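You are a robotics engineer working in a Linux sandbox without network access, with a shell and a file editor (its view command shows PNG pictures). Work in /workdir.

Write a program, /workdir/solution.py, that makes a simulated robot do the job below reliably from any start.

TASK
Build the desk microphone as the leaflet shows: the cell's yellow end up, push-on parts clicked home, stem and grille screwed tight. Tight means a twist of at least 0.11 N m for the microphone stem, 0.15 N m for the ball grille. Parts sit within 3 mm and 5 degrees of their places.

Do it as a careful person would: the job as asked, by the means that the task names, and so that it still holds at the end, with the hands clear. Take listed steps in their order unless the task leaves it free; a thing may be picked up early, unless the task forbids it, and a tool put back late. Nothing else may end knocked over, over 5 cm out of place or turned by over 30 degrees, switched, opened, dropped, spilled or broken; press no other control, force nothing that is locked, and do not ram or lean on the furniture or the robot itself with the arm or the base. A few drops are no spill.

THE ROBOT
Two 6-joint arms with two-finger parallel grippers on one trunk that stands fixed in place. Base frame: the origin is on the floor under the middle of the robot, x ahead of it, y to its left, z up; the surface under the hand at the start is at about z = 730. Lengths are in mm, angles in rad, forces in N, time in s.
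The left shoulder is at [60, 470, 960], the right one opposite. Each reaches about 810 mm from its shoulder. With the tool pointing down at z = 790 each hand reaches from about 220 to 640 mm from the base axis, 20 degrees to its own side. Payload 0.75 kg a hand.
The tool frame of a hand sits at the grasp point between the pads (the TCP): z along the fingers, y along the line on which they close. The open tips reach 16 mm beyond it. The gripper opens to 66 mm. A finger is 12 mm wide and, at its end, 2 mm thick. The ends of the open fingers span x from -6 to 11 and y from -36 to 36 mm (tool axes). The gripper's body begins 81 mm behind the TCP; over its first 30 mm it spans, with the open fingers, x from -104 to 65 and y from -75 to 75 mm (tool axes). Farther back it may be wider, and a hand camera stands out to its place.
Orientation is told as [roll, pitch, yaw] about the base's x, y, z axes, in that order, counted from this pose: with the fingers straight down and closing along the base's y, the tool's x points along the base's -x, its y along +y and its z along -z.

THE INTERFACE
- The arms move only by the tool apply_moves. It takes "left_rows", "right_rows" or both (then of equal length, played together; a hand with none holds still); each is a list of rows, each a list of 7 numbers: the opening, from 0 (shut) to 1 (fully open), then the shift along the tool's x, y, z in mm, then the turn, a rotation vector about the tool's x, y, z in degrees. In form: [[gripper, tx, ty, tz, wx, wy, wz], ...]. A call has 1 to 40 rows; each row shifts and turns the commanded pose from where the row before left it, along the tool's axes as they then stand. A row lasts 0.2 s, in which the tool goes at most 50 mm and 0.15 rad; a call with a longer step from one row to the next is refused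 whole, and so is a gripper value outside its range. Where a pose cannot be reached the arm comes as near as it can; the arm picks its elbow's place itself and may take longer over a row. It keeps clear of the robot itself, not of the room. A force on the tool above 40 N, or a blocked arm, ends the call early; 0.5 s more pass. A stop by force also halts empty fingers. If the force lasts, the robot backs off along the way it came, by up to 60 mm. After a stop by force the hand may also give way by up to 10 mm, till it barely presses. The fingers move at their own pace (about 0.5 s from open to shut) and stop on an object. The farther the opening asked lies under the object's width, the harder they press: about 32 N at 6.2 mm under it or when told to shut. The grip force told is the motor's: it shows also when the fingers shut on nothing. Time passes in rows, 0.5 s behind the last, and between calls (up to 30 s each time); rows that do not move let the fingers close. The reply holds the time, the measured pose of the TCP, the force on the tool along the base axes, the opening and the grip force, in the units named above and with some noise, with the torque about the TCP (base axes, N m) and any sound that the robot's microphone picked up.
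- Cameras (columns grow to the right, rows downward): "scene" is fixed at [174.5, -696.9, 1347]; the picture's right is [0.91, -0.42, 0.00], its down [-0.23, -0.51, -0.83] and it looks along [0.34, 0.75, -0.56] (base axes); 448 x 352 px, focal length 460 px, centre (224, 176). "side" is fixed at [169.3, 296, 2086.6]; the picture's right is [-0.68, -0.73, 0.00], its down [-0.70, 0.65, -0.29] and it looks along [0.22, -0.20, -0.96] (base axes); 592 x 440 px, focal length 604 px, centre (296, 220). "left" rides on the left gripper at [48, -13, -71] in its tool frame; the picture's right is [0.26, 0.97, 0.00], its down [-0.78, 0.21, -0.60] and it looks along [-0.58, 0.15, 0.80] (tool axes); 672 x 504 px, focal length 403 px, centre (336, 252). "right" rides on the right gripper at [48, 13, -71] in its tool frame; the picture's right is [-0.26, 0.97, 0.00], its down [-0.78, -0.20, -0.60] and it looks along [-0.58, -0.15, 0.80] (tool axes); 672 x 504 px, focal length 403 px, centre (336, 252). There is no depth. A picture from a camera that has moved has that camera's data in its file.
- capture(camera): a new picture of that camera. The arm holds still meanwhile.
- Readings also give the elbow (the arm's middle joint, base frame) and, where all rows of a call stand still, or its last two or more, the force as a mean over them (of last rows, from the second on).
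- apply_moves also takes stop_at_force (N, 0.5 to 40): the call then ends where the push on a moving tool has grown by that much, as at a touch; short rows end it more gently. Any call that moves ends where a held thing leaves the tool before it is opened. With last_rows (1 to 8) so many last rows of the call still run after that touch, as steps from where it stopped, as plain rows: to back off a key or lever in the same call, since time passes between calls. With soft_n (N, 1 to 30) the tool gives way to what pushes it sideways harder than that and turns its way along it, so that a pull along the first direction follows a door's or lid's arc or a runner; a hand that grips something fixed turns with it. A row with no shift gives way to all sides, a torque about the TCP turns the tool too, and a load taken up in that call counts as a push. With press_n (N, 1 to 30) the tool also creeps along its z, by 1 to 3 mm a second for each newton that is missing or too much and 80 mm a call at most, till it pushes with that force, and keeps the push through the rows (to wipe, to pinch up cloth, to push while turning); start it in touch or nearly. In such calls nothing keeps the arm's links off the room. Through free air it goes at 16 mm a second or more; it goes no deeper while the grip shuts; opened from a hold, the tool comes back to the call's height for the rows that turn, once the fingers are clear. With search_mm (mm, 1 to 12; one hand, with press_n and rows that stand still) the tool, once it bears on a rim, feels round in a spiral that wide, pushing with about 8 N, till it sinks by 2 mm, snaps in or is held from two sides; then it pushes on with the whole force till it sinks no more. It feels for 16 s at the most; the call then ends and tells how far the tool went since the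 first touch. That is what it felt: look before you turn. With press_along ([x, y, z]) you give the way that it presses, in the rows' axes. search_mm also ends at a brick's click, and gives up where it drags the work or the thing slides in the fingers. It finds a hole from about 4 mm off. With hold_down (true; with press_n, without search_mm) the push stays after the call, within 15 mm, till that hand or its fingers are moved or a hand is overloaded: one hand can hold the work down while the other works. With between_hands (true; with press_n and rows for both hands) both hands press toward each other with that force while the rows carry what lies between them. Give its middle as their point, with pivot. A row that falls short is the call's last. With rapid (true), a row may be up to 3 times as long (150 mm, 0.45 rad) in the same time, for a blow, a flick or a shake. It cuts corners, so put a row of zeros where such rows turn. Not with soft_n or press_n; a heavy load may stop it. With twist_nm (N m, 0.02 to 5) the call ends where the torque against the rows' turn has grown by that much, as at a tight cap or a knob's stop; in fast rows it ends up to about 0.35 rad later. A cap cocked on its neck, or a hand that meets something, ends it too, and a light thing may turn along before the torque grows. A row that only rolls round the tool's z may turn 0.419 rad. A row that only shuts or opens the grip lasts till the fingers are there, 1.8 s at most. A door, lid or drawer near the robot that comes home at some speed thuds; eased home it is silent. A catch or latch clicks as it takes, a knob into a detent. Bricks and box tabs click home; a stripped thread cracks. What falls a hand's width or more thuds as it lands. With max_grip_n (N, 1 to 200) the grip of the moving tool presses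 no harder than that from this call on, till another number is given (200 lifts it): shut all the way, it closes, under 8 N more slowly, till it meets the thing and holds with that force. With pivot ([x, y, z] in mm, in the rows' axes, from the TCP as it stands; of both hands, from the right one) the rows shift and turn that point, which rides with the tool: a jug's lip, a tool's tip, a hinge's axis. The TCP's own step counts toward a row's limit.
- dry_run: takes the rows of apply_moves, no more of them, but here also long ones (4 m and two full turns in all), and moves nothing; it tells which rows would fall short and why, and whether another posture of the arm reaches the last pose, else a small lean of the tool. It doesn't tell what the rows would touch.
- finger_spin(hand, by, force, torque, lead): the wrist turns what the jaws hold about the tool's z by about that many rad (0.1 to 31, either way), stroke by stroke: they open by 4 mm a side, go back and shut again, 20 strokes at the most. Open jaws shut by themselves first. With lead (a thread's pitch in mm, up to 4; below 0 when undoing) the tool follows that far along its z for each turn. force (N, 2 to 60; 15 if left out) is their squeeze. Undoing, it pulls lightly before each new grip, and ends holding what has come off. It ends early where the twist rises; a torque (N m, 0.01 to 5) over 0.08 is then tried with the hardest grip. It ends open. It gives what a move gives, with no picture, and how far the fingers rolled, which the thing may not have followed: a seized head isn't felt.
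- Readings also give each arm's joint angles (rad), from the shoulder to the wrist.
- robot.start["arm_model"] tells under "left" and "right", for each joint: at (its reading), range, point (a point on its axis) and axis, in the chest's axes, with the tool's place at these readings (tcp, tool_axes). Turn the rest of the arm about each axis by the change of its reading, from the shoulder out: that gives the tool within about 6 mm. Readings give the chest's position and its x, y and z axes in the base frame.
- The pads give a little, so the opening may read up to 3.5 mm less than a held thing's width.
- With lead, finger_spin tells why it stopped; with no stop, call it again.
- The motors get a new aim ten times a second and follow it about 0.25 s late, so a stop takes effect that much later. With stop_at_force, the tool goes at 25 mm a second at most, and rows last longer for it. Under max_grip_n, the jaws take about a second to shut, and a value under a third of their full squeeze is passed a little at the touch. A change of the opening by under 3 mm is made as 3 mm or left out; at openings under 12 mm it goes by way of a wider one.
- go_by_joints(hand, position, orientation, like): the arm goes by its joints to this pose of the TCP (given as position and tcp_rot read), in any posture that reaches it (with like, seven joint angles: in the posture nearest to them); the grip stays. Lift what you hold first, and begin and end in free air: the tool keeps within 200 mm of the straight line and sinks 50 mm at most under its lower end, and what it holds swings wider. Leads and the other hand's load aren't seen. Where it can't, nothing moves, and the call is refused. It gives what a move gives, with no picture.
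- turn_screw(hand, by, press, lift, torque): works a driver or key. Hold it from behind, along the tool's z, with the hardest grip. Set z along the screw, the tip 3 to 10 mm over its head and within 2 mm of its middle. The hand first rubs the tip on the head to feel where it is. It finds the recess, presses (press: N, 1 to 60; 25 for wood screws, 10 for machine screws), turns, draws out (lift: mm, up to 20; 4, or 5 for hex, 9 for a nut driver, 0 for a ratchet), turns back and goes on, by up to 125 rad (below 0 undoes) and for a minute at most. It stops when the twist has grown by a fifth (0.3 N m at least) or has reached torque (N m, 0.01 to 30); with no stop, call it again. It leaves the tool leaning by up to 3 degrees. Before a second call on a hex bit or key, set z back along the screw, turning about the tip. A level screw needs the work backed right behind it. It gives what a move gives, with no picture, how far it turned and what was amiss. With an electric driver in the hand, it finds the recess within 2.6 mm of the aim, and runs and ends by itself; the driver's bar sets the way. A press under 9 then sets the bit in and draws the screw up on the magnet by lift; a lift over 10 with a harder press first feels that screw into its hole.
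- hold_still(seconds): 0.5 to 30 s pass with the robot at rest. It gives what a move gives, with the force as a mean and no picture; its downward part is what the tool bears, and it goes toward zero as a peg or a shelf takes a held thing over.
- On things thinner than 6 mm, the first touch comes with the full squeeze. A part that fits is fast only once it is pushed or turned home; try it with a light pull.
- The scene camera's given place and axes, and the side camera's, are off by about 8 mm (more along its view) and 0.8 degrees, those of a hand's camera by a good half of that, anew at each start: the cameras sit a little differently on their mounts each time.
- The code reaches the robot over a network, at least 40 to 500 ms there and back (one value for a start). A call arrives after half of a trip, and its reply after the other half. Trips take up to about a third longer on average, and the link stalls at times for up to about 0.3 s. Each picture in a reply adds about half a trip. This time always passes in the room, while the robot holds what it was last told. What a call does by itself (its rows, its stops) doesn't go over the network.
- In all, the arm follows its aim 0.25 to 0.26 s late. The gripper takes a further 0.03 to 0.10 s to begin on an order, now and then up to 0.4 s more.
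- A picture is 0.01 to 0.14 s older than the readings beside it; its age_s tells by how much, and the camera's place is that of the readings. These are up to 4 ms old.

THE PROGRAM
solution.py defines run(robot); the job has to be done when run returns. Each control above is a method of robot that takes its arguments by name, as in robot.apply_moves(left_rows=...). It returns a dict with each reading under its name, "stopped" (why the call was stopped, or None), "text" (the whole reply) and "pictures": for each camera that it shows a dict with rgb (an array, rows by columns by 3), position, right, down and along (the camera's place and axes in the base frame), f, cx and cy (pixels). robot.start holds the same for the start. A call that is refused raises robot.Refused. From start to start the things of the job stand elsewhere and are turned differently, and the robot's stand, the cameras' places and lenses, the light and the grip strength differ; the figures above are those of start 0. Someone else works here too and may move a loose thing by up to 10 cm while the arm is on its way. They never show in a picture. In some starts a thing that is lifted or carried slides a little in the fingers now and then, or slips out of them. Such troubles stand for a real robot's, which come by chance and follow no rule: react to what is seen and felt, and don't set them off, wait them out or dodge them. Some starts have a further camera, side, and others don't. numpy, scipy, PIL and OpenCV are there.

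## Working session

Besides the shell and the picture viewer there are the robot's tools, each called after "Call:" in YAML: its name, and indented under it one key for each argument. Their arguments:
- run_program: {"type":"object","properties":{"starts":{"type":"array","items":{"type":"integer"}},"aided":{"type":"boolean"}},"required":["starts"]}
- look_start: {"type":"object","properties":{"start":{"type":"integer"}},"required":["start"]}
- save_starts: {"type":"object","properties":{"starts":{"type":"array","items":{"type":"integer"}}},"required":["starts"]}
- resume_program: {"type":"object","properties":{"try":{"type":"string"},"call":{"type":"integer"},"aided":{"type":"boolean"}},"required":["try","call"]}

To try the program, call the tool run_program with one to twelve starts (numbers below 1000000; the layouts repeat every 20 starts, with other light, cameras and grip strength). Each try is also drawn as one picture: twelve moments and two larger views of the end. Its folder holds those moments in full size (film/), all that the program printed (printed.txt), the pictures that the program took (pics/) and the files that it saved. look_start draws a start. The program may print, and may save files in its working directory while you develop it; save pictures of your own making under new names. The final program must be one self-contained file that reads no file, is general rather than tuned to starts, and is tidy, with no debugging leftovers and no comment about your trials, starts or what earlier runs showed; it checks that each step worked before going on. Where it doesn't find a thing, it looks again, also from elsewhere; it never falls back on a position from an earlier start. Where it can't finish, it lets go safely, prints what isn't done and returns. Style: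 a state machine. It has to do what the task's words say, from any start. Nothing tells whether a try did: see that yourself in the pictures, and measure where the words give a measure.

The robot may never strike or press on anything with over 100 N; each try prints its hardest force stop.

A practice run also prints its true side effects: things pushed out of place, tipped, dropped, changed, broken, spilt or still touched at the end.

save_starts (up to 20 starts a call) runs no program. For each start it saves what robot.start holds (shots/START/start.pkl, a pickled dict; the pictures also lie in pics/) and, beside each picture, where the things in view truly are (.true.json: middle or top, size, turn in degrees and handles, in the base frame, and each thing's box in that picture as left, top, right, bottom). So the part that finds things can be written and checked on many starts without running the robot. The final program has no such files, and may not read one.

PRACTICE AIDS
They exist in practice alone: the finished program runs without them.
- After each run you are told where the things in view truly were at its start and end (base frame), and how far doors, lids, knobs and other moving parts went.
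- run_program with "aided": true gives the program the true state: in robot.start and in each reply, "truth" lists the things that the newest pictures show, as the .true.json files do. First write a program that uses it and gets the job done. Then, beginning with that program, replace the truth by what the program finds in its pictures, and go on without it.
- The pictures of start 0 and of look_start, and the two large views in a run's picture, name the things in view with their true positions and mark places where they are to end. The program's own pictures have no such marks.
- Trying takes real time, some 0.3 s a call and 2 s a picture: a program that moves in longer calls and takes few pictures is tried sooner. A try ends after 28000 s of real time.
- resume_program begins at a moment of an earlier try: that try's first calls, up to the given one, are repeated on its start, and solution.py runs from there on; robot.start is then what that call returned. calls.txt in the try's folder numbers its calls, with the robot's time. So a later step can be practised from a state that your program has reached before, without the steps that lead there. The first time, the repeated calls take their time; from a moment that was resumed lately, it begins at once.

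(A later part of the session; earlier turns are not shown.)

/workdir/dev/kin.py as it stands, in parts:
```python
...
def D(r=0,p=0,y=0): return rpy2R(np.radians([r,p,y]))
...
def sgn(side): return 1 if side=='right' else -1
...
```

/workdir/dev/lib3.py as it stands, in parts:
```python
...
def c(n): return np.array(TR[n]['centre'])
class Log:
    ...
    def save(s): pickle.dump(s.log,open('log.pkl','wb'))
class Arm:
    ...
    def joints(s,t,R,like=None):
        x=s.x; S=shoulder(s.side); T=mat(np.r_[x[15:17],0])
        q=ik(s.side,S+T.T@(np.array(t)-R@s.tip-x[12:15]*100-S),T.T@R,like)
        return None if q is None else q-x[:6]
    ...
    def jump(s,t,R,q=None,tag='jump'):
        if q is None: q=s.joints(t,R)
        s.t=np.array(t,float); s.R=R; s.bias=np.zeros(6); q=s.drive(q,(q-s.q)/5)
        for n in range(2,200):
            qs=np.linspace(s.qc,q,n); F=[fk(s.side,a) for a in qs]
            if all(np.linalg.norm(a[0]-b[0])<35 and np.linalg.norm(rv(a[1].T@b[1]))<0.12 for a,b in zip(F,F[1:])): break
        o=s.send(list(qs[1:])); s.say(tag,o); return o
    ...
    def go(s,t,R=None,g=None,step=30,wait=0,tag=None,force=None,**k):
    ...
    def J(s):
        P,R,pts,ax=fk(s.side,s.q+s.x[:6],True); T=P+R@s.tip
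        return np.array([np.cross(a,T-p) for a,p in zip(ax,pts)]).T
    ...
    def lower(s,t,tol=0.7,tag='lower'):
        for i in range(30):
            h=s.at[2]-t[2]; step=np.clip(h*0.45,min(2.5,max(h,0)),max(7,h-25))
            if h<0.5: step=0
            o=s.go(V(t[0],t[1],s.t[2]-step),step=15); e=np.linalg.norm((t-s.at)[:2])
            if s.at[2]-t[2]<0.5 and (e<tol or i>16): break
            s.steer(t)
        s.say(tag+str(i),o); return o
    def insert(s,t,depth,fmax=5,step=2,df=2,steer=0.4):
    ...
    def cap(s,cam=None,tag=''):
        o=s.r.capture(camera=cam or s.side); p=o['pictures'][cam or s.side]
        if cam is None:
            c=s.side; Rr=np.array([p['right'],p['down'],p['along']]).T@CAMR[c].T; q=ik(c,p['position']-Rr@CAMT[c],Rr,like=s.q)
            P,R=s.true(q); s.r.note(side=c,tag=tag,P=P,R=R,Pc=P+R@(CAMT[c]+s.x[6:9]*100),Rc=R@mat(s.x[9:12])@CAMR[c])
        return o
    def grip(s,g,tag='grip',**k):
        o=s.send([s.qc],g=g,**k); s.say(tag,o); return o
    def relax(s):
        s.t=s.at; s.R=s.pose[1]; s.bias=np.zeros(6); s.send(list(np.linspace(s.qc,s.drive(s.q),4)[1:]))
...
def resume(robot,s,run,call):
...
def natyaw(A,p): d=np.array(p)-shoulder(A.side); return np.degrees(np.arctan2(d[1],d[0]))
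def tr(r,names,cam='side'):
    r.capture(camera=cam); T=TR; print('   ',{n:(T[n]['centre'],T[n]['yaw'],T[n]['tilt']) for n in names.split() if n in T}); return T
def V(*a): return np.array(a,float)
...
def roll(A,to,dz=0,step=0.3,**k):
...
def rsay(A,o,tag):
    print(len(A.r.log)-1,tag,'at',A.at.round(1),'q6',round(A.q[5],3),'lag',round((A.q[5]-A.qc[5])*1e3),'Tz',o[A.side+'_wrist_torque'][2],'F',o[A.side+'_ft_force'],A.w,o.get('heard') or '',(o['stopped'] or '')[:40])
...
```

```bash
cd /workdir; head -40 runs/020_start11/printed.txt | cut -c1-220; ls runs/020_start11/pics | tail -12; tail -3 runs/020_start11/calls.txt
```

```text
[324.  -15.  932.5]
462 r grip at [321.9 -18.8 978. ] err [-2.7 -4.9 -0.6] [-0.2  0.1 -0. ] F [-0.8, -1.4, -3.4] Tz 0.09 w 0.0 
463 r jump at [320.  -15.7 962.1] err [-4.  -0.7 -0.4] [0.2 0.2 0.2] F [-5.2, -6.4, -2.1] Tz -0.05 w 0.0 
471 r lower7 at [324.6 -14.8 934.1] err [0.6 0.2 2.7] [ 0.  -0.5  0.3] F [2.0, 3.9, 2.1] Tz 0.06 w 0.0 
473 r f0 at [326.  -13.2 933.2] err [2.  1.8 3.8] [ 0.6 -0.8  0.3] F [2.8, 4.7, 6.8] Tz -0.08 w 0.0 
474 r f3 at [324.9 -13.8 933.2] err [0.9 1.2 4.7] [ 0.7 -0.7  0.3] F [2.0, 5.6, 10.9] Tz -0.04 w 0.0 
475 r f6 at [324.  -16.  932.6] err [ 0.  -1.   4.1] [ 0.2 -0.4  0.4] F [-0.2, -1.1, 11.5] Tz -0.03 w 0.0 
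476 r f9 at [323.9 -16.2 932.5] err [-0.1 -1.2  4.6] [ 0.1 -0.3  0.3] F [-1.2, -2.3, 13.6] Tz 0.08 w 0.0 
477 r f12 at [324.  -16.2 932.5] err [-0.  -1.2  4.7] [ 0.1 -0.4  0.3] F [-0.1, 0.6, 17.4] Tz 0.06 w 0.0 
478 r f15 at [324.1 -15.8 932.4] err [ 0.1 -0.8  4.6] [ 0.2 -0.3  0.3] F [1.0, 2.6, 21.9] Tz -0.06 w 0.0 
479 r f18 at [323.9 -15.8 932.3] err [-0.1 -0.8  4.6] [ 0.2 -0.3  0.3] F [-0.9, 0.9, 23.7] Tz -0.11 w 0.0 
480 r f21 at [323.8 -15.4 931.6] err [-0.2 -0.4  4. ] [ 0.3 -0.3  0.3] F [-0.1, 1.0, 26.2] Tz -0.02 w 0.0 {'heard': 'snap'}
    {'cell': ([324.0, -15.0, 893.0], 127.0, 1), 'barrel': ([324.0, -14.0, 868.0], 71.0, 1), 'ring': ([324.0, -15.0, 889.0], -149.0, 1), 'capsule': ([324.0, -15.0, 918.0], -20.0, 1)}
485 r jump at [ 306.  -215.9  866.1] err [0.  1.1 1.1] [ 0.1 -0.   0.4] F [3.0, 4.3, -1.4] Tz 0.1 w 0.0 
486 r grip at [ 306.4 -217.1  866.3] err [ 0.4 -0.1  1.3] [ 0.2 -0.3  0. ] F [3.9, 3.0, -1.4] Tz 0.05 w 66.1 
495 r lower6 at [ 305.7 -216.9  765.4] err [-0.3  0.1 -0.7] [-0.   0.2  0.3] F [-1.4, 0.5, -1.2] Tz 0.05 w 66.1 
496 r grip at [ 306.  -216.8  765.4] err [-0.   0.2 -0.7] [0.  0.1 0.2] F [1.5, 2.1, 0.2] Tz -0.02 w 45.2 
tip [ 0.12  0.   41.13]
501 r jump at [322.3 -16.1 967. ] err [-1.7 -1.1  0.5] [0.  0.  0.2] F [-4.9, -8.5, -4.1] Tz 0.08 w 45.2 
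510 r lower8 at [323.9 -15.2 931.1] err [-0.1 -0.2 -2.9] [-0.2  0.1  0.2] F [-1.2, -1.7, -3.1] Tz 0.04 w 45.2 
513 r f0 at [324.9 -14.1 930.6] err [ 0.9  0.9 -1.4] [-0.  -0.2  0.3] F [4.6, 7.8, 3.2] Tz -0.04 w 45.2 
514 r f2 at [324.4 -15.3 930.7] err [ 0.4 -0.3 -0.8] [-0.2 -0.1  0.2] F [-0.1, 1.5, -0.6] Tz -0.04 w 45.2 
515 r f4 at [323.8 -16.  927.9] err [-0.2 -1.  -3.8] [-0.4  0.   0.3] F [1.8, 5.7, 2.6] Tz -0.03 w 45.2 
516 r f0 at [324.  -16.4 927.2] err [-0.  -1.4 -1.6] [-0.4  0.   0.3] F [0.4, 3.6, 0.8] Tz -0.05 w 45.2 
517 r f2 at [323.7 -15.6 925.5] err [-0.3 -0.6 -2.6] [-0.3  0.1  0.3] F [-1.5, -2.4, -1.0] Tz -0.03 w 45.2 
518 r f0 at [324.3 -14.4 925.4] err [ 0.3  0.6 -1. ] [0.1 0.  0.2] F [3.4, 6.0, 1.1] Tz -0.04 w 45.2 
519 r f2 at [323.9 -15.  920.3] err [-0.1 -0.  -6. ] [-0.1  0.1  0.2] F [3.0, 6.8, 0.8] Tz -0.04 w 45.2 
520 r f0 at [323.4 -15.  920.4] err [-0.6 -0.  -0.8] [-0.1  0.2  0.2] F [-1.4, -1.2, -1.3] Tz -0.04 w 45.2 
521 r f2 at [324.  -14.2 919.6] err [-0.   0.8 -1.8] [0.1 0.  0.2] F [2.5, 4.6, 1.6] Tz -0.02 w 45.2 
522 r f4 at [323.9 -14.2 919.5] err [-0.1  0.8 -1. ] [0.1 0.  0.2] F [1.4, 1.3, 1.1] Tz -0.07 w 45.2 
523 r f6 at [323.6 -16.  917.5] err [-0.4 -1.  -2.9] [-0.3  0.1  0.2] F [0.7, -0.4, -0.3] Tz 0.01 w 45.2 
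524 r f2 at [324.8 -15.2 916.8] err [ 0.8 -0.2 -1.6] [-0.1 -0.1  0.2] F [2.5, 4.0, 1.2] Tz 0.02 w 45.2 
525 r f4 at [324.2 -14.6 914.9] err [ 0.2  0.4 -2.8] [ 0.  -0.   0.2] F [1.8, 2.3, 0.9] Tz -0.01 w 45.2 
526 r f0 at [323.9 -14.5 914.5] err [-0.1  0.5 -1.3] [0.1 0.1 0.2] F [0.2, 0.9, -0.7] Tz -0.07 w 45.2 
527 r f2 at [324.6 -14.5 913.6] err [ 0.6  0.5 -1.8] [ 0.1 -0.1  0.2] F [1.1, 1.9, 0.9] Tz -0.07 w 45.2 
528 r f4 at [323.7 -15.6 910.6] err [-0.3 -0.6 -3.9] [-0.2  0.1  0.2] F [1.8, 3.3, 1.0] Tz -0.1 w 45.2 
529 r f0 at [323.5 -15.  910.1] err [-0.5 -0.  -1.4] [-0.   0.1  0.2] F [-0.1, 0.7, 0.4] Tz -0.05 w 45.2 
530 r f2 at [323.9 -15.6 907.1] err [-0.1 -0.6 -3.9] [-0.1  0.1  0.2] F [2.5, 4.8, 2.5] Tz -0.01 w 45.2 
531 r f0 at [323.9 -15.7 907.1] err [-0.1 -0.7 -0.9] [-0.1  0.1  0.2] F [-1.2, -2.0, -0.7] Tz 0.0 w 45.2 
532 r f2 at [324.5 -15.  905.7] err [ 0.5  0.  -2.3] [ 0.1 -0.   0.2] F [2.7, 4.3, 1.8] Tz -0.03 w 45.2 
554_right.json
554_right.png
556_right.json
556_right.png
568_right.json
568_right.png
569_left.json
569_left.png
601_right.json
601_right.png
602_left.json
602_left.png
542 585.4 s apply_moves
543 585.6 s capture
544 585.9 s capture
```

```bash
cd /workdir; cat > dev/x_15.py <<'E'
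def run(robot):
    r,L,R=resume(robot,11,'020_start11',544)
    try: main(r,L,R)
    finally: r.save()
def main(r,L,R):
    A=R; A.tip=V(0,0,41.1); s=sgn(A.side)
    A.go(A.at+Z*0.9,force=2,tag='ease')
    tight=False
    for k in range(6):
        while A.qc[5]*s<2.7 and not tight:
            to=min(A.qc[5]*s+1.5,2.8); o=roll(A,to*s,dz=(to-A.qc[5]*s)/6.28*1.5,step=0.2,twist_nm=0.1); rsay(A,o,'turn')
            tight=bool(o['stopped'])
        tr(r,'grille barrel stem base ring','left')
        if tight: break
        A.grip(1); o=roll(A,-2.8*s,step=0.4); rsay(A,o,'back'); A.grip(0)
    for k in range(24):
        o=roll(A,A.qc[5]+s*0.01*(1+k//8)); rsay(A,o,'t')
        if k%8==7: tr(r,'grille barrel stem base ring','left')
E
cat dev/kin.py dev/lib3.py dev/x_15.py > solution.py
```

```text
(no output)
```

Call:
resume_program:
  try: "020_start11"
  call: 544
  aided: true

```text
start 11: the program ran to its end; ended at 706 s after 74 calls; force stops 0; side effects: mic grille is still touched; picture: runs/021_start11/film.png
truly, at the start (base frame, mm): microphone cell middle [466.0, -96.0, 765.0], turned 103.0 degrees; channel colour ring middle [497.0, -271.0, 745.0], turned 168.0 degrees; gain wheel knob middle [333.0, 108.0, 748.0], turned -64.0 degrees; talk button cap middle [298.0, 245.0, 748.0], turned 142.0 degrees; microphone stem middle [379.0, 137.0, 750.0], turned 169.0 degrees; microphone barrel middle [412.0, 305.0, 756.0], turned 50.0 degrees; ball grille middle [306.0, -217.0, 768.0], turned -7.0 degrees; microphone capsule middle [518.0, -322.0, 753.0], turned -51.0 degrees; microphone base middle [423.0, 0.0, 758.0], turned -90.0 degrees; microphone work board middle [478.0, 0.0, 750.0], turned -90.0 degrees; microphone leaflet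 middle [642.0, 0.0, 873.0], turned -90.0 degrees
truly, at the end (base frame, mm): channel colour ring middle [324.0, -15.0, 890.0], turned -112.0 degrees; gain wheel knob middle [271.0, -3.0, 774.0], turned -90.0 degrees; talk button cap middle [290.0, -56.0, 773.0], turned 125.0 degrees; microphone stem middle [324.0, -15.0, 800.0], turned 106.0 degrees; microphone barrel middle [324.0, -15.0, 869.0], turned 108.0 degrees; ball grille middle [323.0, -15.0, 923.0], turned 36.0 degrees; microphone capsule middle [323.0, -15.0, 919.0], turned 17.0 degrees; microphone base middle [303.0, -22.0, 758.0], turned -71.0 degrees; microphone work board middle [478.0, 0.0, 750.0], turned -90.0 degrees; microphone leaflet middle [642.0, 0.0, 873.0], turned -90.0 degrees
 F [-0.8, 0.2, 0.0] 44.5  
594 t at [323.2 -17.9 891.2] q6 -2.789 lag -19 Tz 0.13 F [-4.5, -6.6, 0.3] 44.5  
595 t at [322.9 -17.9 891.2] q6 -2.786 lag -26 Tz 0.13 F [-6.0, -8.3, 0.2] 44.5  
596 t at [322.9 -17.8 891.2] q6 -2.774 lag -24 Tz 0.2 F [-1.5, -1.9, 0.1] 44.5  
597 t at [323.  -17.7 891.2] q6 -2.769 lag -29 Tz 0.14 F [-1.2, -1.5, 0.7] 44.5  
598 t at [323.  -17.7 891.2] q6 -2.758 lag -28 Tz 0.16 F [-1.6, -2.2, 0.4] 44.5  
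599 t at [323.1 -16.8 891.2] q6 -2.746 lag -26 Tz 0.1 F [3.0, 2.9, 0.2] 44.5  
    {'grille': ([324.0, -16.0, 923.0], 58.0, 1), 'barrel': ([324.0, -15.0, 869.0], 130.0, 1), 'stem': ([324.0, -14.0, 800.0], 106.0, 0), 'base': ([303.0, -22.0, 758.0], -70.0, 0), 'ring': ([324.0, -16.0, 890.0], -90.0, 1)}
601 t at [322.8 -16.8 891.2] q6 -2.721 lag -21 Tz 0.15 F [-2.0, -3.6, 0.3] 44.5  
602 t at [322.7 -16.8 891.2] q6 -2.707 lag -27 Tz 0.17 F [-2.1, -3.2, 0.6] 44.5  
603 t at [322.6 -16.8 891.2] q6 -2.684 lag -24 Tz 0.16 F [-1.3, -3.0, -0.1] 44.5  
604 t at [322.8 -16.4 891.2] q6 -2.667 lag -27 Tz 0.15 F [-2.1, -4.7, 0.2] 44.5  
605 t at [322.8 -16.4 891.2] q6 -2.643 lag -23 Tz 0.19 F [-1.0, -1.4, 0.5] 44.5  
606 t at [322.7 -16.6 891.3] q6 -2.627 lag -27 Tz 0.13 F [-4.3, -5.0, -0.1] 44.5  
607 t at [323.3 -15.7 891. ] q6 -2.601 lag -21 Tz 0.14 F [-2.1, -1.8, -0.6] 44.5  
608 t at [323.1 -15.8 891. ] q6 -2.583 lag -23 Tz 0.15 F [-2.1, -1.9, 0.1] 44.5  
    {'grille': ([324.0, -15.0, 923.0], 49.0, 0), 'barrel': ([324.0, -15.0, 869.0], 121.0, 0), 'stem': ([324.0, -14.0, 800.0], 106.0, 0), 'base': ([303.0, -22.0, 758.0], -71.0, 0), 'ring': ([324.0, -15.0, 890.0], -98.0, 0)}
610 t at [323.  -15.9 891. ] q6 -2.552 lag -22 Tz 0.18 F [-0.9, -2.2, -0.2] 44.5  
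611 t at [322.9 -15.8 891. ] q6 -2.523 lag -23 Tz 0.17 F [0.0, -1.0, 0.4] 44.5  
612 t at [322.7 -15.9 891. ] q6 -2.494 lag -24 Tz 0.17 F [-0.7, -1.3, 0.5] 44.5  
613 t at [322.9 -15.8 891.2] q6 -2.461 lag -21 Tz 0.15 F [-0.4, 0.6, 0.4] 44.5  
614 t at [323.  -15.7 891.2] q6 -2.436 lag -26 Tz 0.18 F [-3.3, -3.8, 0.2] 44.5  
615 t at [322.9 -15.7 891.3] q6 -2.401 lag -21 Tz 0.15 F [-4.3, -4.2, -0.1] 44.5  
616 t at [322.7 -15.7 891.3] q6 -2.376 lag -26 Tz 0.15 F [-2.7, -3.4, 0.5] 44.5  
617 t at [322.6 -15.6 891.3] q6 -2.343 lag -23 Tz 0.18 F [-0.3, 0.3, -0.2] 44.5  
    {'grille': ([323.0, -15.0, 923.0], 36.0, 1), 'barrel': ([324.0, -15.0, 869.0], 108.0, 1), 'stem': ([324.0, -15.0, 800.0], 106.0, 0), 'base': ([303.0, -22.0, 758.0], -71.0, 0), 'ring': ([324.0, -15.0, 890.0], -112.0, 1)}
```

```bash
cd /workdir; head -58 runs/021_start11/printed.txt | cut -c1-250
```

```text
545 r ease at [324.4 -15.3 898.2] err [-0.3 -0.2 -1. ] [-0.   0.2 -0. ] F [1.2, 2.3, 5.4] Tz -0.01 w 44.8 
546 turn at [323.6 -14.5 897.9] q6 1.482 lag -14 Tz 0.06 F [1.6, 0.5, 3.4] 44.8  
547 turn at [323.8 -14.1 897.7] q6 2.792 lag -8 Tz 0.09 F [-1.3, 0.6, 0.9] 44.8  
    {'grille': ([323.0, -18.0, 926.0], -162.0, 2), 'barrel': ([324.0, -15.0, 868.0], 70.0, 2), 'stem': ([324.0, -14.0, 800.0], 107.0, 0), 'base': ([303.0, -21.0, 758.0], -70.0, 0), 'ring': ([324.0, -17.0, 889.0], -150.0, 2)}
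549 r grip at [322.7 -15.  897.2] err [-2.  0. -2.] [  -0.2    1.  -160.2] F [1.6, 4.5, 0.7] Tz 0.09 w 65.7 
550 back at [324.5 -16.  896. ] q6 -2.799 lag 1 Tz -0.1 F [-0.5, 0.6, -0.5] 65.7  
551 r grip at [324.2 -16.9 895.8] err [-0.5 -1.9 -3.4] [  0.   -0.4 160.3] F [0.3, 1.5, 1.7] Tz 0.03 w 44.5 
552 turn at [321.9 -14.2 895.5] q6 -1.313 lag -13 Tz 0.08 F [1.0, 4.6, 1.4] 44.5  
553 turn at [322.6 -13.9 894.9] q6 0.183 lag -17 Tz 0.09 F [-0.7, 0.1, 0.0] 44.1  
554 turn at [323.  -13.2 894.7] q6 1.68 lag -20 Tz 0.09 F [0.1, 2.2, -0.1] 44.1  
555 turn at [324.3 -13.1 894.5] q6 2.784 lag -16 Tz 0.08 F [0.5, 1.0, 0.8] 44.1  
    {'grille': ([324.0, -14.0, 925.0], -122.0, 0), 'barrel': ([324.0, -14.0, 868.0], 69.0, 0), 'stem': ([324.0, -14.0, 800.0], 107.0, 0), 'base': ([303.0, -21.0, 758.0], -70.0, 0), 'ring': ([324.0, -15.0, 889.0], -151.0, 0)}
557 r grip at [322.6 -15.7 894.8] err [-2.1 -0.7 -4.3] [  -0.5    0.5 -159.8] F [-3.0, -4.1, -1.5] Tz 0.07 w 66.1 
558 back at [323.1 -16.3 893.3] q6 -2.793 lag 7 Tz -0.05 F [-2.5, -4.0, -0.3] 66.1  
559 r grip at [322.9 -16.4 893.4] err [-1.8 -1.4 -5.7] [  0.3  -0.1 160.6] F [-2.9, -4.2, -0.6] Tz -0.03 w 44.5 
560 turn at [322.1 -13.6 893. ] q6 -1.312 lag -12 Tz 0.09 F [0.8, 3.4, -0.1] 44.5  
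561 turn at [322.9 -15.2 893.1] q6 0.185 lag -15 Tz 0.09 F [-2.5, -2.8, 1.0] 44.1  
562 turn at [321.8 -13.4 892.8] q6 1.682 lag -18 Tz 0.1 F [1.9, 4.0, 1.3] 44.1  
563 turn at [323.3 -14.3 892.9] q6 2.785 lag -15 Tz 0.09 F [1.0, 3.1, -0.3] 44.1  
    {'grille': ([323.0, -12.0, 924.0], -77.0, 1), 'barrel': ([324.0, -13.0, 868.0], 66.0, 1), 'stem': ([324.0, -14.0, 800.0], 107.0, 0), 'base': ([303.0, -21.0, 758.0], -70.0, 0), 'ring': ([324.0, -13.0, 890.0], -153.0, 1)}
565 r grip at [322.5 -15.8 892.9] err [-2.2 -0.7 -6.2] [  -0.5    0.4 -159.7] F [-0.6, 0.3, -0.6] Tz 0.06 w 66.1 
566 back at [323.5 -15.7 893.8] q6 -2.793 lag 7 Tz -0.04 F [0.7, 0.2, 0.1] 66.1  
567 r grip at [323.2 -16.5 893.8] err [-1.4 -1.5 -5.4] [  0.2  -0.1 160.6] F [1.8, 3.2, 1.4] Tz -0.08 w 44.5 
568 turn at [322.  -13.4 893.5] q6 -1.321 lag -21 Tz 0.07 F [0.3, 1.8, 1.0] 44.5  
569 turn at [323.5 -14.7 893.2] q6 0.184 lag -16 Tz 0.11 F [2.2, 3.6, -0.5] 44.1  
570 turn at [322.8 -13.4 893.1] q6 1.676 lag -24 Tz 0.09 F [0.5, 1.1, -0.6] 44.1  
571 turn at [323.9 -14.1 893. ] q6 2.781 lag -19 Tz 0.15 F [1.1, 1.0, -0.3] 44.1  
    {'grille': ([324.0, -11.0, 923.0], -32.0, 2), 'barrel': ([324.0, -13.0, 869.0], 38.0, 2), 'stem': ([324.0, -14.0, 800.0], 107.0, 0), 'base': ([303.0, -22.0, 758.0], -70.0, 0), 'ring': ([324.0, -12.0, 890.0], 178.0, 2)}
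573 r grip at [323.1 -15.9 893.2] err [-1.6 -0.9 -5.9] [  -0.5    0.3 -159.7] F [-1.8, -2.0, -1.9] Tz 0.07 w 66.1 
574 back at [323.1 -17.5 891.5] q6 -2.799 lag 1 Tz -0.06 F [-0.2, -1.2, -1.1] 66.1  
575 r grip at [322.9 -16.8 891.5] err [-1.8 -1.7 -7.6] [  0.4   0.1 160.5] F [-1.7, -0.8, 0.0] Tz -0.11 w 45.2 
576 turn at [320.9 -13.2 891.9] q6 -1.321 lag -21 Tz 0.18 F [-1.3, -1.6, 0.5] 44.5  
577 turn at [322.9 -14.3 892.7] q6 0.176 lag -24 Tz 0.19 F [-1.8, 1.2, 0.2] 44.5  
578 turn at [323.1 -12.6 892.5] q6 1.674 lag -26 Tz 0.16 F [5.2, 8.4, 3.7] 44.5  
579 turn at [324.8 -13.9 892.1] q6 2.777 lag -23 Tz 0.18 F [3.4, 7.4, 2.8] 44.1  
    {'grille': ([325.0, -8.0, 923.0], 13.0, 4), 'barrel': ([324.0, -12.0, 869.0], 84.0, 4), 'stem': ([324.0, -14.0, 800.0], 106.0, 0), 'base': ([303.0, -22.0, 758.0], -70.0, 0), 'ring': ([325.0, -11.0, 890.0], -136.0, 4)}
581 r grip at [324.2 -15.2 892.1] err [-0.5 -0.1 -7. ] [  -0.5    0.7 -159.7] F [0.7, 1.3, 0.1] Tz 0.08 w 66.1 
582 back at [323.8 -18.1 890.9] q6 -2.801 lag -1 Tz -0.03 F [-2.1, -2.5, -1.2] 66.1  
583 r grip at [323.4 -17.1 890.6] err [-1.3 -2.1 -8.5] [  0.5   0.1 160.6] F [-1.4, 0.4, 0.4] Tz -0.03 w 45.2 
584 turn at [321.1 -13.3 891.4] q6 -1.325 lag -25 Tz 0.14 F [-3.2, -2.7, -0.4] 44.5  
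585 turn at [323.1 -15.  891.5] q6 0.174 lag -26 Tz 0.13 F [0.3, 0.3, -0.5] 44.5  
586 turn at [322.7 -14.  891.8] q6 1.673 lag -27 Tz 0.2 F [2.4, 2.5, 0.3] 44.5  
587 turn at [323.7 -14.9 891.8] q6 2.772 lag -28 Tz 0.16 F [0.5, 1.2, 0.9] 44.5  
    {'grille': ([324.0, -8.0, 923.0], 59.0, 4), 'barrel': ([324.0, -12.0, 869.0], 131.0, 4), 'stem': ([324.0, -14.0, 800.0], 106.0, 0), 'base': ([303.0, -22.0, 758.0], -70.0, 0), 'ring': ([325.0, -11.0, 890.0], -89.0, 4)}
589 r grip at [324.2 -15.3 891.8] err [-0.5 -0.3 -7.3] [  -0.3    0.6 -159.4] F [2.6, 5.5, 1.1] Tz 0.05 w 66.1 
590 back at [324.3 -17.4 891. ] q6 -2.804 lag -4 Tz -0.03 F [1.1, 3.8, -0.1] 66.1  
591 r grip at [323.4 -17.5 891.1] err [-1.3 -2.5 -8. ] [  0.5   0.3 160.8] F [-2.7, -2.9, 0.6] Tz -0.07 w 44.8 
592 t at [323.3 -17.5 891.1] q6 -2.811 lag -21 Tz -0.05 F [-2.4, -2.5, -0.7] 44.8  
593 t at [323.7 -16.9 891.2] q6 -2.799 lag -19 Tz 0.03 F [-0.8, 0.2, 0.0] 44.5  
594 t at [323.2 -17.9 891.2] q6 -2.789 lag -19 Tz 0.13 F [-4.5, -6.6, 0.3] 44.5  
595 t at [322.9 -17.9 891.2] q6 -2.786 lag -26 Tz 0.13 F [-6.0, -8.3, 0.2] 44.5  
596 t at [322.9 -17.8 891.2] q6 -2.774 lag -24 Tz 0.2 F [-1.5, -1.9, 0.1] 44.5  
597 t at [323.  -17.7 891.2] q6 -2.769 lag -29 Tz 0.14 F [-1.2, -1.5, 0.7] 44.5  
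598 t at [323.  -17.7 891.2] q6 -2.758 lag -28 Tz 0.16 F [-1.6, -2.2, 0.4] 44.5  
599 t at [323.1 -16.8 891.2] q6 -2.746 lag -26 Tz 0.1 F [3.0, 2.9, 0.2] 44.5  
    {'grille': ([324.0, -16.0, 923.0], 58.0, 1), 'barrel': ([324.0, -15.0, 869.0], 130.0, 1), 'stem': ([324.0, -14.0, 800.0], 106.0, 0), 'base': ([303.0, -22.0, 758.0], -70.0, 0), 'ring': ([324.0, -16.0, 890.0], -90.0, 1)}
601 t at [322.8 -16.8 891.2] q6 -2.721 lag -21 Tz 0.15 F [-2.0, -3.6, 0.3] 44.5  
602 t at [322.7 -16.8 891.2] q6 -2.707 lag -27 Tz 0.17 F [-2.1, -3.2, 0.6] 44.5  
```

```bash
cd /workdir; cat > dev/x_16.py <<'E'
def run(robot):
    r,L,R=resume(robot,11,'021_start11',618)
    try: main(r,L,R)
    finally: r.save()
def main(r,L,R):
    A=R; A.tip=V(0,0,41.1); s=sgn(A.side)
    A.grip(1); tr(r,'grille barrel stem base ring capsule','left')
    p=V(324,-14,856); L.tip=V(2,0,2); Rh=D(0,-82,-105)
    print(L.joints(p,Rh),L.joints(p-Rh[:,2]*60,Rh))
    L.grip(1); L.jump(p-Rh[:,2]*70,Rh); L.cap()
    for d in (45,30,18,8,0,0):
        o=L.go(p-Rh[:,2]*d,tag='in'); e=p-Rh[:,2]*d-L.at
        L.bias[0]+=0.7*(e@L.J()[:,0])/(L.J()[:,0]@L.J()[:,0])
    L.cap(); L.grip(0); L.cap(); tr(r,'grille barrel stem base ring capsule','left')
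    A.grip(0)
    for k in range(40):
        o=roll(A,A.qc[5]+s*0.01*(1+k//20)); rsay(A,o,'t')
        if k%5==4: tr(r,'grille barrel stem base','left')
        if o.get('heard'): break
E
cat dev/kin.py dev/lib3.py dev/x_16.py > solution.py
```

```text
(no output)
```

Call:
resume_program:
  try: "021_start11"
  call: 618
  aided: true

```text
start 11: the program ran to its end; ended at 760 s after 64 calls; force stops 0; side effects: mic barrel is still touched; mic grille is still touched; picture: runs/022_start11/film.png
truly, at the start (base frame, mm): microphone cell middle [466.0, -96.0, 765.0], turned 103.0 degrees; channel colour ring middle [497.0, -271.0, 745.0], turned 168.0 degrees; gain wheel knob middle [333.0, 108.0, 748.0], turned -64.0 degrees; talk button cap middle [298.0, 245.0, 748.0], turned 142.0 degrees; microphone stem middle [379.0, 137.0, 750.0], turned 169.0 degrees; microphone barrel middle [412.0, 305.0, 756.0], turned 50.0 degrees; ball grille middle [306.0, -217.0, 768.0], turned -7.0 degrees; microphone capsule middle [518.0, -322.0, 753.0], turned -51.0 degrees; microphone base middle [423.0, 0.0, 758.0], turned -90.0 degrees; microphone work board middle [478.0, 0.0, 750.0], turned -90.0 degrees; microphone leaflet middle [642.0, 0.0, 873.0], turned -90.0 degrees
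truly, at the end (base frame, mm): channel colour ring middle [321.0, -13.0, 891.0], turned -134.0 degrees; gain wheel knob middle [271.0, -3.0, 774.0], turned -89.0 degrees; talk button cap middle [290.0, -55.0, 773.0], turned 125.0 degrees; microphone stem middle [323.0, -13.0, 800.0], turned 107.0 degrees; microphone barrel middle [322.0, -13.0, 869.0], turned 86.0 degrees; ball grille middle [320.0, -13.0, 923.0], turned 3.0 degrees; microphone base middle [303.0, -21.0, 758.0], turned -70.0 degrees; microphone work board middle [478.0, 0.0, 750.0], turned -90.0 degrees; microphone leaflet middle [642.0, 0.0, 873.0], turned -90.0 degrees
[321.0, -15.0, 923.0], 25.0, 2), 'barrel': ([322.0, -14.0, 869.0], 103.0, 2), 'stem': ([324.0, -14.0, 800.0], 106.0, 0), 'base': ([303.0, -22.0, 758.0], -71.0, 0)}
659 t at [322.  -14.4 891.6] q6 -2.13 lag -30 Tz 0.39 F [-0.7, 0.4, 0.6] 44.5  
660 t at [321.9 -14.6 891.8] q6 -2.114 lag -34 Tz 0.44 F [2.1, 1.8, -0.5] 44.5  
661 t at [321.8 -14.4 891.8] q6 -2.086 lag -26 Tz 0.49 F [2.6, 6.3, 0.1] 44.5  
662 t at [321.7 -14.4 891.8] q6 -2.072 lag -32 Tz 0.42 F [2.9, 5.4, 0.7] 44.5  
663 t at [321.7 -14.3 891.8] q6 -2.051 lag -31 Tz 0.45 F [0.7, 1.8, -0.4] 44.5  
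    {'grille': ([320.0, -14.0, 923.0], 20.0, 2), 'barrel': ([322.0, -14.0, 869.0], 99.0, 2), 'stem': ([324.0, -14.0, 800.0], 106.0, 0), 'base': ([303.0, -21.0, 758.0], -71.0, 0)}
665 t at [321.6 -14.2 891.8] q6 -2.032 lag -32 Tz 0.48 F [-2.4, -3.1, -0.5] 44.5  
666 t at [321.5 -14.2 891.8] q6 -2.013 lag -33 Tz 0.48 F [0.5, 1.4, 0.0] 44.5  
667 t at [321.6 -14.1 891.9] q6 -1.993 lag -33 Tz 0.5 F [-0.1, 2.2, -0.1] 44.5  
668 t at [321.1 -14.1 892. ] q6 -1.977 lag -37 Tz 0.54 F [-3.8, -4.3, 1.0] 44.5  
669 t at [321.1 -14.  892. ] q6 -1.956 lag -36 Tz 0.54 F [-0.9, 2.5, -0.3] 44.5  
    {'grille': ([320.0, -14.0, 923.0], 15.0, 2), 'barrel': ([322.0, -14.0, 869.0], 97.0, 2), 'stem': ([324.0, -14.0, 800.0], 106.0, 0), 'base': ([303.0, -21.0, 758.0], -71.0, 0)}
671 t at [321.  -13.7 892. ] q6 -1.923 lag -23 Tz 0.14 F [3.0, 7.8, 2.2] 44.5  
672 t at [320.9 -13.8 892.1] q6 -1.906 lag -26 Tz 0.19 F [-2.6, -2.2, 0.0] 44.5  
673 t at [320.9 -13.7 892.1] q6 -1.89 lag -30 Tz 0.33 F [-0.4, 1.5, 0.6] 44.5  
674 t at [320.9 -13.5 892.2] q6 -1.868 lag -28 Tz 0.44 F [-1.5, -2.1, -0.2] 44.5  
675 t at [320.9 -13.4 892.1] q6 -1.853 lag -33 Tz 0.49 F [-2.5, -2.2, 0.1] 44.5  
    {'grille': ([320.0, -14.0, 923.0], 9.0, 2), 'barrel': ([322.0, -14.0, 869.0], 91.0, 2), 'stem': ([324.0, -14.0, 800.0], 106.0, 0), 'base': ([303.0, -21.0, 758.0], -70.0, 0)}
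677 t at [320.8 -13.3 892.2] q6 -1.83 lag -30 Tz 0.45 F [-2.8, -6.0, -0.7] 44.5  
678 t at [320.9 -13.  892.2] q6 -1.81 lag -30 Tz 0.46 F [5.1, 9.0, 3.7] 44.5  
679 t at [320.8 -13.  892.3] q6 -1.789 lag -29 Tz 0.46 F [-1.8, -0.7, -0.1] 44.5  
680 t at [320.8 -12.9 892.3] q6 -1.767 lag -27 Tz 0.37 F [-0.5, 0.2, 0.1] 44.5  
681 t at [320.8 -12.9 892.3] q6 -1.75 lag -30 Tz 0.47 F [-0.4, 0.5, 0.2] 44.5  
    {'grille': ([320.0, -13.0, 923.0], 3.0, 2), 'barrel': ([322.0, -13.0, 869.0], 86.0, 2), 'stem': ([323.0, -13.0, 800.0], 107.0, 0), 'base': ([303.0, -21.0, 758.0], -70.0, 0)}
```

```bash
cd /workdir; head -48 runs/022_start11/printed.txt | cut -c1-250
```

```text
619 r grip at [323.5 -15.2 891.1] err [  1.    0.3 -25.3] [ 0.1 -0.3 -0.1] F [3.1, 5.3, 1.5] Tz 0.04 w 66.1 
    {'grille': ([323.0, -15.0, 923.0], 36.0, 1), 'barrel': ([324.0, -15.0, 869.0], 108.0, 1), 'stem': ([324.0, -14.0, 800.0], 106.0, 0), 'base': ([303.0, -22.0, 758.0], -71.0, 0), 'ring': ([324.0, -15.0, 890.0], -112.0, 1), 'capsule': ([323.0, -15.0,
[ 0.76  0.8   1.7   1.83  1.2  -2.54] [ 0.63  0.73  1.82  1.73  1.29 -2.57]
621 l grip at [329.6  87.8 928.1] err [ 2.2 11.7  6.8] [-0.2 -0.1 -0. ] F [0.8, 1.2, 0.8] Tz 0.06 w 65.7 
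622 l jump at [341.7  55.1 864.2] err [-0.2  2.1 -1.5] [ 0.6 -0.2 -0.1] F [-2.8, 1.9, 2.3] Tz 0.02 w 65.7 
624 l in at [330.1  29.6 860.9] err [-5.4  0.6 -1.4] [ 0.4 -0.2 -0.4] F [-3.1, 3.7, 3.0] Tz -0.1 w 65.7 
625 l in at [331.6  17.6 858.8] err [-0.   2.9 -1.4] [ 0.4 -0.1 -0.1] F [-3.1, 2.6, 2.1] Tz -0.11 w 65.7 
626 l in at [327.4   5.8 857. ] err [-1.2  2.5 -1.5] [ 0.5 -0.1 -0.2] F [-2.4, 3.2, 2.5] Tz -0.12 w 65.7 
627 l in at [325.4  -4.5 855.9] err [-0.7  1.9 -1.2] [ 0.4 -0.1 -0.2] F [-3.3, 1.9, 1.9] Tz -0.08 w 65.7 
628 l in at [324.1 -12.  854.7] err [ 0.1  2.  -1.3] [ 0.4 -0.1 -0.1] F [-2.2, 3.5, 2.4] Tz -0.11 w 65.7 
629 l in at [324.1 -12.1 854.9] err [ 0.1  1.9 -1.1] [ 0.4 -0.1 -0.1] F [-0.4, -1.1, -0.4] Tz 0.05 w 65.7 
631 l grip at [324.4 -12.2 855.3] err [ 0.4  1.8 -0.7] [ 0.3 -0.2 -0.2] F [0.8, -1.2, -1.1] Tz -0.02 w 29.6 
    {'grille': ([322.0, -14.0, 923.0], 36.0, 1), 'barrel': ([323.0, -14.0, 869.0], 108.0, 1), 'stem': ([324.0, -14.0, 800.0], 106.0, 0), 'base': ([303.0, -22.0, 758.0], -71.0, 0), 'ring': ([323.0, -15.0, 890.0], -112.0, 1), 'capsule': ([323.0, -15.0,
634 r grip at [323.  -14.9 891.5] err [  0.5   0.7 -24.9] [ 0.3 -0.1 -0.3] F [0.4, 1.0, 0.8] Tz 0.12 w 44.5 
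635 t at [323.  -14.9 891.5] q6 -2.332 lag -22 Tz 0.27 F [3.0, 6.4, 0.2] 44.5  
636 t at [323.  -14.9 891.5] q6 -2.329 lag -29 Tz 0.25 F [3.3, 5.2, 0.6] 44.5  
637 t at [322.9 -14.9 891.5] q6 -2.314 lag -24 Tz 0.33 F [0.0, 2.3, 0.4] 44.5  
638 t at [323.  -14.8 891.5] q6 -2.301 lag -21 Tz 0.31 F [3.2, 6.7, 1.6] 44.5  
639 t at [322.9 -14.8 891.5] q6 -2.298 lag -28 Tz 0.31 F [1.9, 4.6, -0.4] 44.5  
    {'grille': ([322.0, -15.0, 923.0], 33.0, 2), 'barrel': ([323.0, -15.0, 869.0], 107.0, 2), 'stem': ([324.0, -14.0, 800.0], 106.0, 0), 'base': ([303.0, -22.0, 758.0], -71.0, 0)}
641 t at [322.8 -14.8 891.5] q6 -2.285 lag -25 Tz 0.28 F [4.0, 6.6, 1.0] 44.5  
642 t at [322.8 -14.7 891.5] q6 -2.278 lag -28 Tz 0.27 F [3.0, 6.0, -0.1] 44.5  
643 t at [322.7 -14.7 891.5] q6 -2.266 lag -26 Tz 0.31 F [3.0, 6.3, 1.5] 44.5  
644 t at [322.4 -14.9 891.6] q6 -2.256 lag -26 Tz 0.26 F [-3.3, -5.4, 0.4] 44.5  
645 t at [322.4 -14.8 891.6] q6 -2.247 lag -27 Tz 0.3 F [3.0, 5.6, 2.8] 44.5  
    {'grille': ([321.0, -15.0, 923.0], 31.0, 2), 'barrel': ([323.0, -15.0, 869.0], 106.0, 2), 'stem': ([324.0, -14.0, 800.0], 106.0, 0), 'base': ([303.0, -22.0, 758.0], -71.0, 0)}
647 t at [322.4 -14.8 891.6] q6 -2.237 lag -27 Tz 0.28 F [-0.4, 0.5, -0.3] 44.5  
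648 t at [322.4 -14.7 891.6] q6 -2.225 lag -25 Tz 0.29 F [0.5, 1.2, 0.1] 44.5  
649 t at [322.3 -14.7 891.6] q6 -2.217 lag -27 Tz 0.34 F [3.4, 6.0, 1.7] 44.5  
650 t at [322.3 -14.7 891.6] q6 -2.208 lag -28 Tz 0.32 F [1.1, 3.4, 0.5] 44.5  
651 t at [322.2 -14.7 891.7] q6 -2.2 lag -30 Tz 0.36 F [1.3, 2.8, 0.5] 44.5  
    {'grille': ([321.0, -15.0, 923.0], 28.0, 2), 'barrel': ([323.0, -15.0, 869.0], 104.0, 2), 'stem': ([324.0, -14.0, 800.0], 106.0, 0), 'base': ([303.0, -22.0, 758.0], -71.0, 0)}
653 t at [322.3 -14.6 891.6] q6 -2.193 lag -33 Tz 0.3 F [4.5, 7.3, 2.3] 44.5  
654 t at [322.2 -14.6 891.6] q6 -2.176 lag -26 Tz 0.39 F [-2.4, -3.5, -0.1] 44.5  
655 t at [322.2 -14.6 891.6] q6 -2.169 lag -29 Tz 0.31 F [0.3, 1.3, -0.1] 44.5  
656 t at [322.1 -14.6 891.6] q6 -2.16 lag -30 Tz 0.41 F [-3.3, -4.3, 0.3] 44.5  
657 t at [322.1 -14.5 891.6] q6 -2.151 lag -31 Tz 0.42 F [3.0, 4.9, -0.2] 44.5  
    {'grille': ([321.0, -15.0, 923.0], 25.0, 2), 'barrel': ([322.0, -14.0, 869.0], 103.0, 2), 'stem': ([324.0, -14.0, 800.0], 106.0, 0), 'base': ([303.0, -22.0, 758.0], -71.0, 0)}
659 t at [322.  -14.4 891.6] q6 -2.13 lag -30 Tz 0.39 F [-0.7, 0.4, 0.6] 44.5  
660 t at [321.9 -14.6 891.8] q6 -2.114 lag -34 Tz 0.44 F [2.1, 1.8, -0.5] 44.5  
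661 t at [321.8 -14.4 891.8] q6 -2.086 lag -26 Tz 0.49 F [2.6, 6.3, 0.1] 44.5  
662 t at [321.7 -14.4 891.8] q6 -2.072 lag -32 Tz 0.42 F [2.9, 5.4, 0.7] 44.5  
663 t at [321.7 -14.3 891.8] q6 -2.051 lag -31 Tz 0.45 F [0.7, 1.8, -0.4] 44.5  
    {'grille': ([320.0, -14.0, 923.0], 20.0, 2), 'barrel': ([322.0, -14.0, 869.0], 99.0, 2), 'stem': ([324.0, -14.0, 800.0], 106.0, 0), 'base': ([303.0, -21.0, 758.0], -71.0, 0)}
665 t at [321.6 -14.2 891.8] q6 -2.032 lag -32 Tz 0.48 F [-2.4, -3.1, -0.5] 44.5  
666 t at [321.5 -14.2 891.8] q6 -2.013 lag -33 Tz 0.48 F [0.5, 1.4, 0.0] 44.5  
667 t at [321.6 -14.1 891.9] q6 -1.993 lag -33 Tz 0.5 F [-0.1, 2.2, -0.1] 44.5  
668 t at [321.1 -14.1 892. ] q6 -1.977 lag -37 Tz 0.54 F [-3.8, -4.3, 1.0] 44.5  
```

```bash
cd /workdir; cat > dev/x_17.py <<'E'
def run(robot):
    r,L,R=resume(robot,11,'022_start11',682)
    try: main(r,L,R)
    finally: r.save()
def main(r,L,R):
    A=R; A.tip=V(0,0,41.1); s=sgn(A.side); A.t=A.at; N='grille barrel stem ring capsule cell'
    A.grip(1); tr(r,N,'left'); L.grip(1); tr(r,N,'left')
    L.tip=V(2,0,2); L.t=L.at; L.go(L.at-L.R[:,2]*80,step=12); A.go(A.at+Z*60,step=12); tr(r,N,'left'); L.cap()
    p=c('grille'); t=V(p[0],p[1],p[2]+28)
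    A.tip=V(3,0,15.75); A.t=A.at; A.grip(0); A.jump(t+Z*30,D(0,0,natyaw(A,t))); A.lower(t+Z*2)
    A.insert(t,8,fmax=21,df=3); tr(r,N,'left'); A.relax(); A.go(A.at+Z*60,step=12); tr(r,N,'left'); L.cap()
E
cat dev/kin.py dev/lib3.py dev/x_17.py > solution.py
```

```text
(no output)
```

Call:
resume_program:
  try: "022_start11"
  call: 682
  aided: true

```text
start 11: the program ran to its end; ended at 794 s after 34 calls; force stops 0; side effects: none; picture: runs/023_start11/film.png
truly, at the start (base frame, mm): microphone cell middle [466.0, -96.0, 765.0], turned 103.0 degrees; channel colour ring middle [497.0, -271.0, 745.0], turned 168.0 degrees; gain wheel knob middle [333.0, 108.0, 748.0], turned -64.0 degrees; talk button cap middle [298.0, 245.0, 748.0], turned 142.0 degrees; microphone stem middle [379.0, 137.0, 750.0], turned 169.0 degrees; microphone barrel middle [412.0, 305.0, 756.0], turned 50.0 degrees; ball grille middle [306.0, -217.0, 768.0], turned -7.0 degrees; microphone capsule middle [518.0, -322.0, 753.0], turned -51.0 degrees; microphone base middle [423.0, 0.0, 758.0], turned -90.0 degrees; microphone work board middle [478.0, 0.0, 750.0], turned -90.0 degrees; microphone leaflet middle [642.0, 0.0, 873.0], turned -90.0 degrees
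truly, at the end (base frame, mm): channel colour ring middle [322.0, -15.0, 889.0], turned -134.0 degrees; gain wheel knob middle [271.0, -2.0, 774.0], turned -89.0 degrees; talk button cap middle [290.0, -55.0, 773.0], turned 125.0 degrees; microphone stem middle [323.0, -13.0, 800.0], turned 107.0 degrees; microphone barrel middle [322.0, -14.0, 868.0], turned 87.0 degrees; ball grille middle [321.0, -15.0, 922.0], turned 3.0 degrees; microphone base middle [303.0, -21.0, 758.0], turned -70.0 degrees; microphone work board middle [478.0, 0.0, 750.0], turned -90.0 degrees; microphone leaflet middle [642.0, 0.0, 873.0], turned -90.0 degrees
2), 'stem': ([323.0, -13.0, 800.0], 107.0, 0), 'ring': ([321.0, -13.0, 891.0], -134.0, 2), 'capsule': ([323.0, -15.0, 919.0], 17.0, 1), 'cell': ([325.0, -13.0, 893.0], 127.0, 1)}
685 l grip at [320.4 -27.  855.9] err [ 2.2  2.6 -0.3] [ 0.  -0.1 -0. ] F [-0.5, -2.4, -0.8] Tz 0.1 w 65.7 
    {'grille': ([320.0, -13.0, 923.0], 3.0, 2), 'barrel': ([322.0, -13.0, 869.0], 86.0, 2), 'stem': ([323.0, -13.0, 800.0], 107.0, 0), 'ring': ([321.0, -13.0, 891.0], -134.0, 2), 'capsule': ([323.0, -15.0, 919.0], 17.0, 1), 'cell': ([325.0, -13.0, 893.0], 127.0, 1)}
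    {'grille': ([320.0, -13.0, 923.0], 3.0, 2), 'barrel': ([322.0, -13.0, 869.0], 86.0, 2), 'stem': ([323.0, -13.0, 800.0], 107.0, 0), 'ring': ([321.0, -13.0, 891.0], -134.0, 2), 'capsule': ([323.0, -15.0, 919.0], 17.0, 1), 'cell': ([325.0, -13.0, 893.0], 127.0, 1)}
691 r grip at [325.8 -14.7 984.7] err [ 0.4 -0.1  0.2] [0.2 0.2 0.6] F [-3.3, -4.7, -1.5] Tz -0.03 w 0.0 
692 r jump at [321.7 -13.5 988. ] err [ 1.7 -0.5  7. ] [ 0.1 -0.2  0.5] F [-0.5, -2.1, -0.2] Tz 0.06 w 0.0 
703 r lower10 at [319.9 -12.6 951.4] err [-0.1  0.4  8.2] [0.2 0.2 0.5] F [5.8, 8.8, 4.8] Tz -0.02 w 0.0 
704 r f0 at [319.9 -12.4 951.3] err [-0.1  0.6 10.1] [0.6 0.  0.4] F [4.6, 8.2, 6.4] Tz -0.01 w 0.0 
705 r f3 at [320.1 -12.9 951.3] err [ 0.1  0.1 10.2] [ 0.5 -0.   0.4] F [4.3, 7.9, 9.4] Tz 0.02 w 0.0 
706 r f6 at [319.9 -13.2 951.1] err [-0.1 -0.2 10. ] [0.4 0.  0.5] F [2.2, 3.2, 8.2] Tz 0.03 w 0.0 
707 r f9 at [319.6 -12.8 950.9] err [-0.4  0.2 10. ] [0.5 0.1 0.5] F [1.4, 2.5, 11.8] Tz -0.03 w 0.0 
708 r f12 at [319.4 -13.3 949.9] err [-0.6 -0.3  9.2] [0.4 0.1 0.5] F [1.2, 3.8, 13.6] Tz -0.03 w 0.0 
709 r f15 at [319.7 -14.5 949.8] err [-0.3 -1.5 10. ] [0.1 0.1 0.5] F [-1.9, -2.2, 14.9] Tz -0.02 w 0.0 
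710 r f18 at [320.2 -13.5 949.9] err [ 0.2 -0.5 10.3] [ 0.5 -0.3  0.5] F [2.7, 3.7, 20.0] Tz 0.02 w 0.0 
711 r f21 at [320.3 -13.8 949.8] err [ 0.3 -0.8 10.1] [ 0.5 -0.3  0.4] F [3.6, 4.9, 23.8] Tz -0.03 w 0.0 
    {'grille': ([320.0, -14.0, 922.0], 3.0, 2), 'barrel': ([322.0, -13.0, 868.0], 86.0, 2), 'stem': ([323.0, -13.0, 800.0], 107.0, 0), 'ring': ([322.0, -14.0, 889.0], -134.0, 2), 'capsule': ([323.0, -15.0, 919.0], 17.0, 1), 'cell': ([325.0, -13.0, 893.0], 127.0, 1)}
    {'grille': ([321.0, -15.0, 922.0], 3.0, 2), 'barrel': ([322.0, -14.0, 868.0], 87.0, 2), 'stem': ([323.0, -13.0, 800.0], 107.0, 0), 'ring': ([322.0, -15.0, 889.0], -134.0, 2), 'capsule': ([323.0, -15.0, 919.0], 17.0, 1), 'cell': ([325.0, -13.0, 893.0], 127.0, 1)}
```

```bash
cd /workdir; head -8 runs/023_start11/printed.txt | cut -c1-330
```

```text
683 r grip at [322.4 -14.5 891.6] err [ 1.6 -1.7 -0.7] [-0.2 -0.1 -1. ] F [3.0, 6.2, 1.3] Tz 0.03 w 66.1 
    {'grille': ([320.0, -13.0, 923.0], 3.0, 2), 'barrel': ([322.0, -13.0, 869.0], 86.0, 2), 'stem': ([323.0, -13.0, 800.0], 107.0, 0), 'ring': ([321.0, -13.0, 891.0], -134.0, 2), 'capsule': ([323.0, -15.0, 919.0], 17.0, 1), 'cell': ([325.0, -13.0, 893.0], 127.0, 1)}
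685 l grip at [320.4 -27.  855.9] err [ 2.2  2.6 -0.3] [ 0.  -0.1 -0. ] F [-0.5, -2.4, -0.8] Tz 0.1 w 65.7 
    {'grille': ([320.0, -13.0, 923.0], 3.0, 2), 'barrel': ([322.0, -13.0, 869.0], 86.0, 2), 'stem': ([323.0, -13.0, 800.0], 107.0, 0), 'ring': ([321.0, -13.0, 891.0], -134.0, 2), 'capsule': ([323.0, -15.0, 919.0], 17.0, 1), 'cell': ([325.0, -13.0, 893.0], 127.0, 1)}
    {'grille': ([320.0, -13.0, 923.0], 3.0, 2), 'barrel': ([322.0, -13.0, 869.0], 86.0, 2), 'stem': ([323.0, -13.0, 800.0], 107.0, 0), 'ring': ([321.0, -13.0, 891.0], -134.0, 2), 'capsule': ([323.0, -15.0, 919.0], 17.0, 1), 'cell': ([325.0, -13.0, 893.0], 127.0, 1)}
691 r grip at [325.8 -14.7 984.7] err [ 0.4 -0.1  0.2] [0.2 0.2 0.6] F [-3.3, -4.7, -1.5] Tz -0.03 w 0.0 
692 r jump at [321.7 -13.5 988. ] err [ 1.7 -0.5  7. ] [ 0.1 -0.2  0.5] F [-0.5, -2.1, -0.2] Tz 0.06 w 0.0 
703 r lower10 at [319.9 -12.6 951.4] err [-0.1  0.4  8.2] [0.2 0.2 0.5] F [5.8, 8.8, 4.8] Tz -0.02 w 0.0 
```

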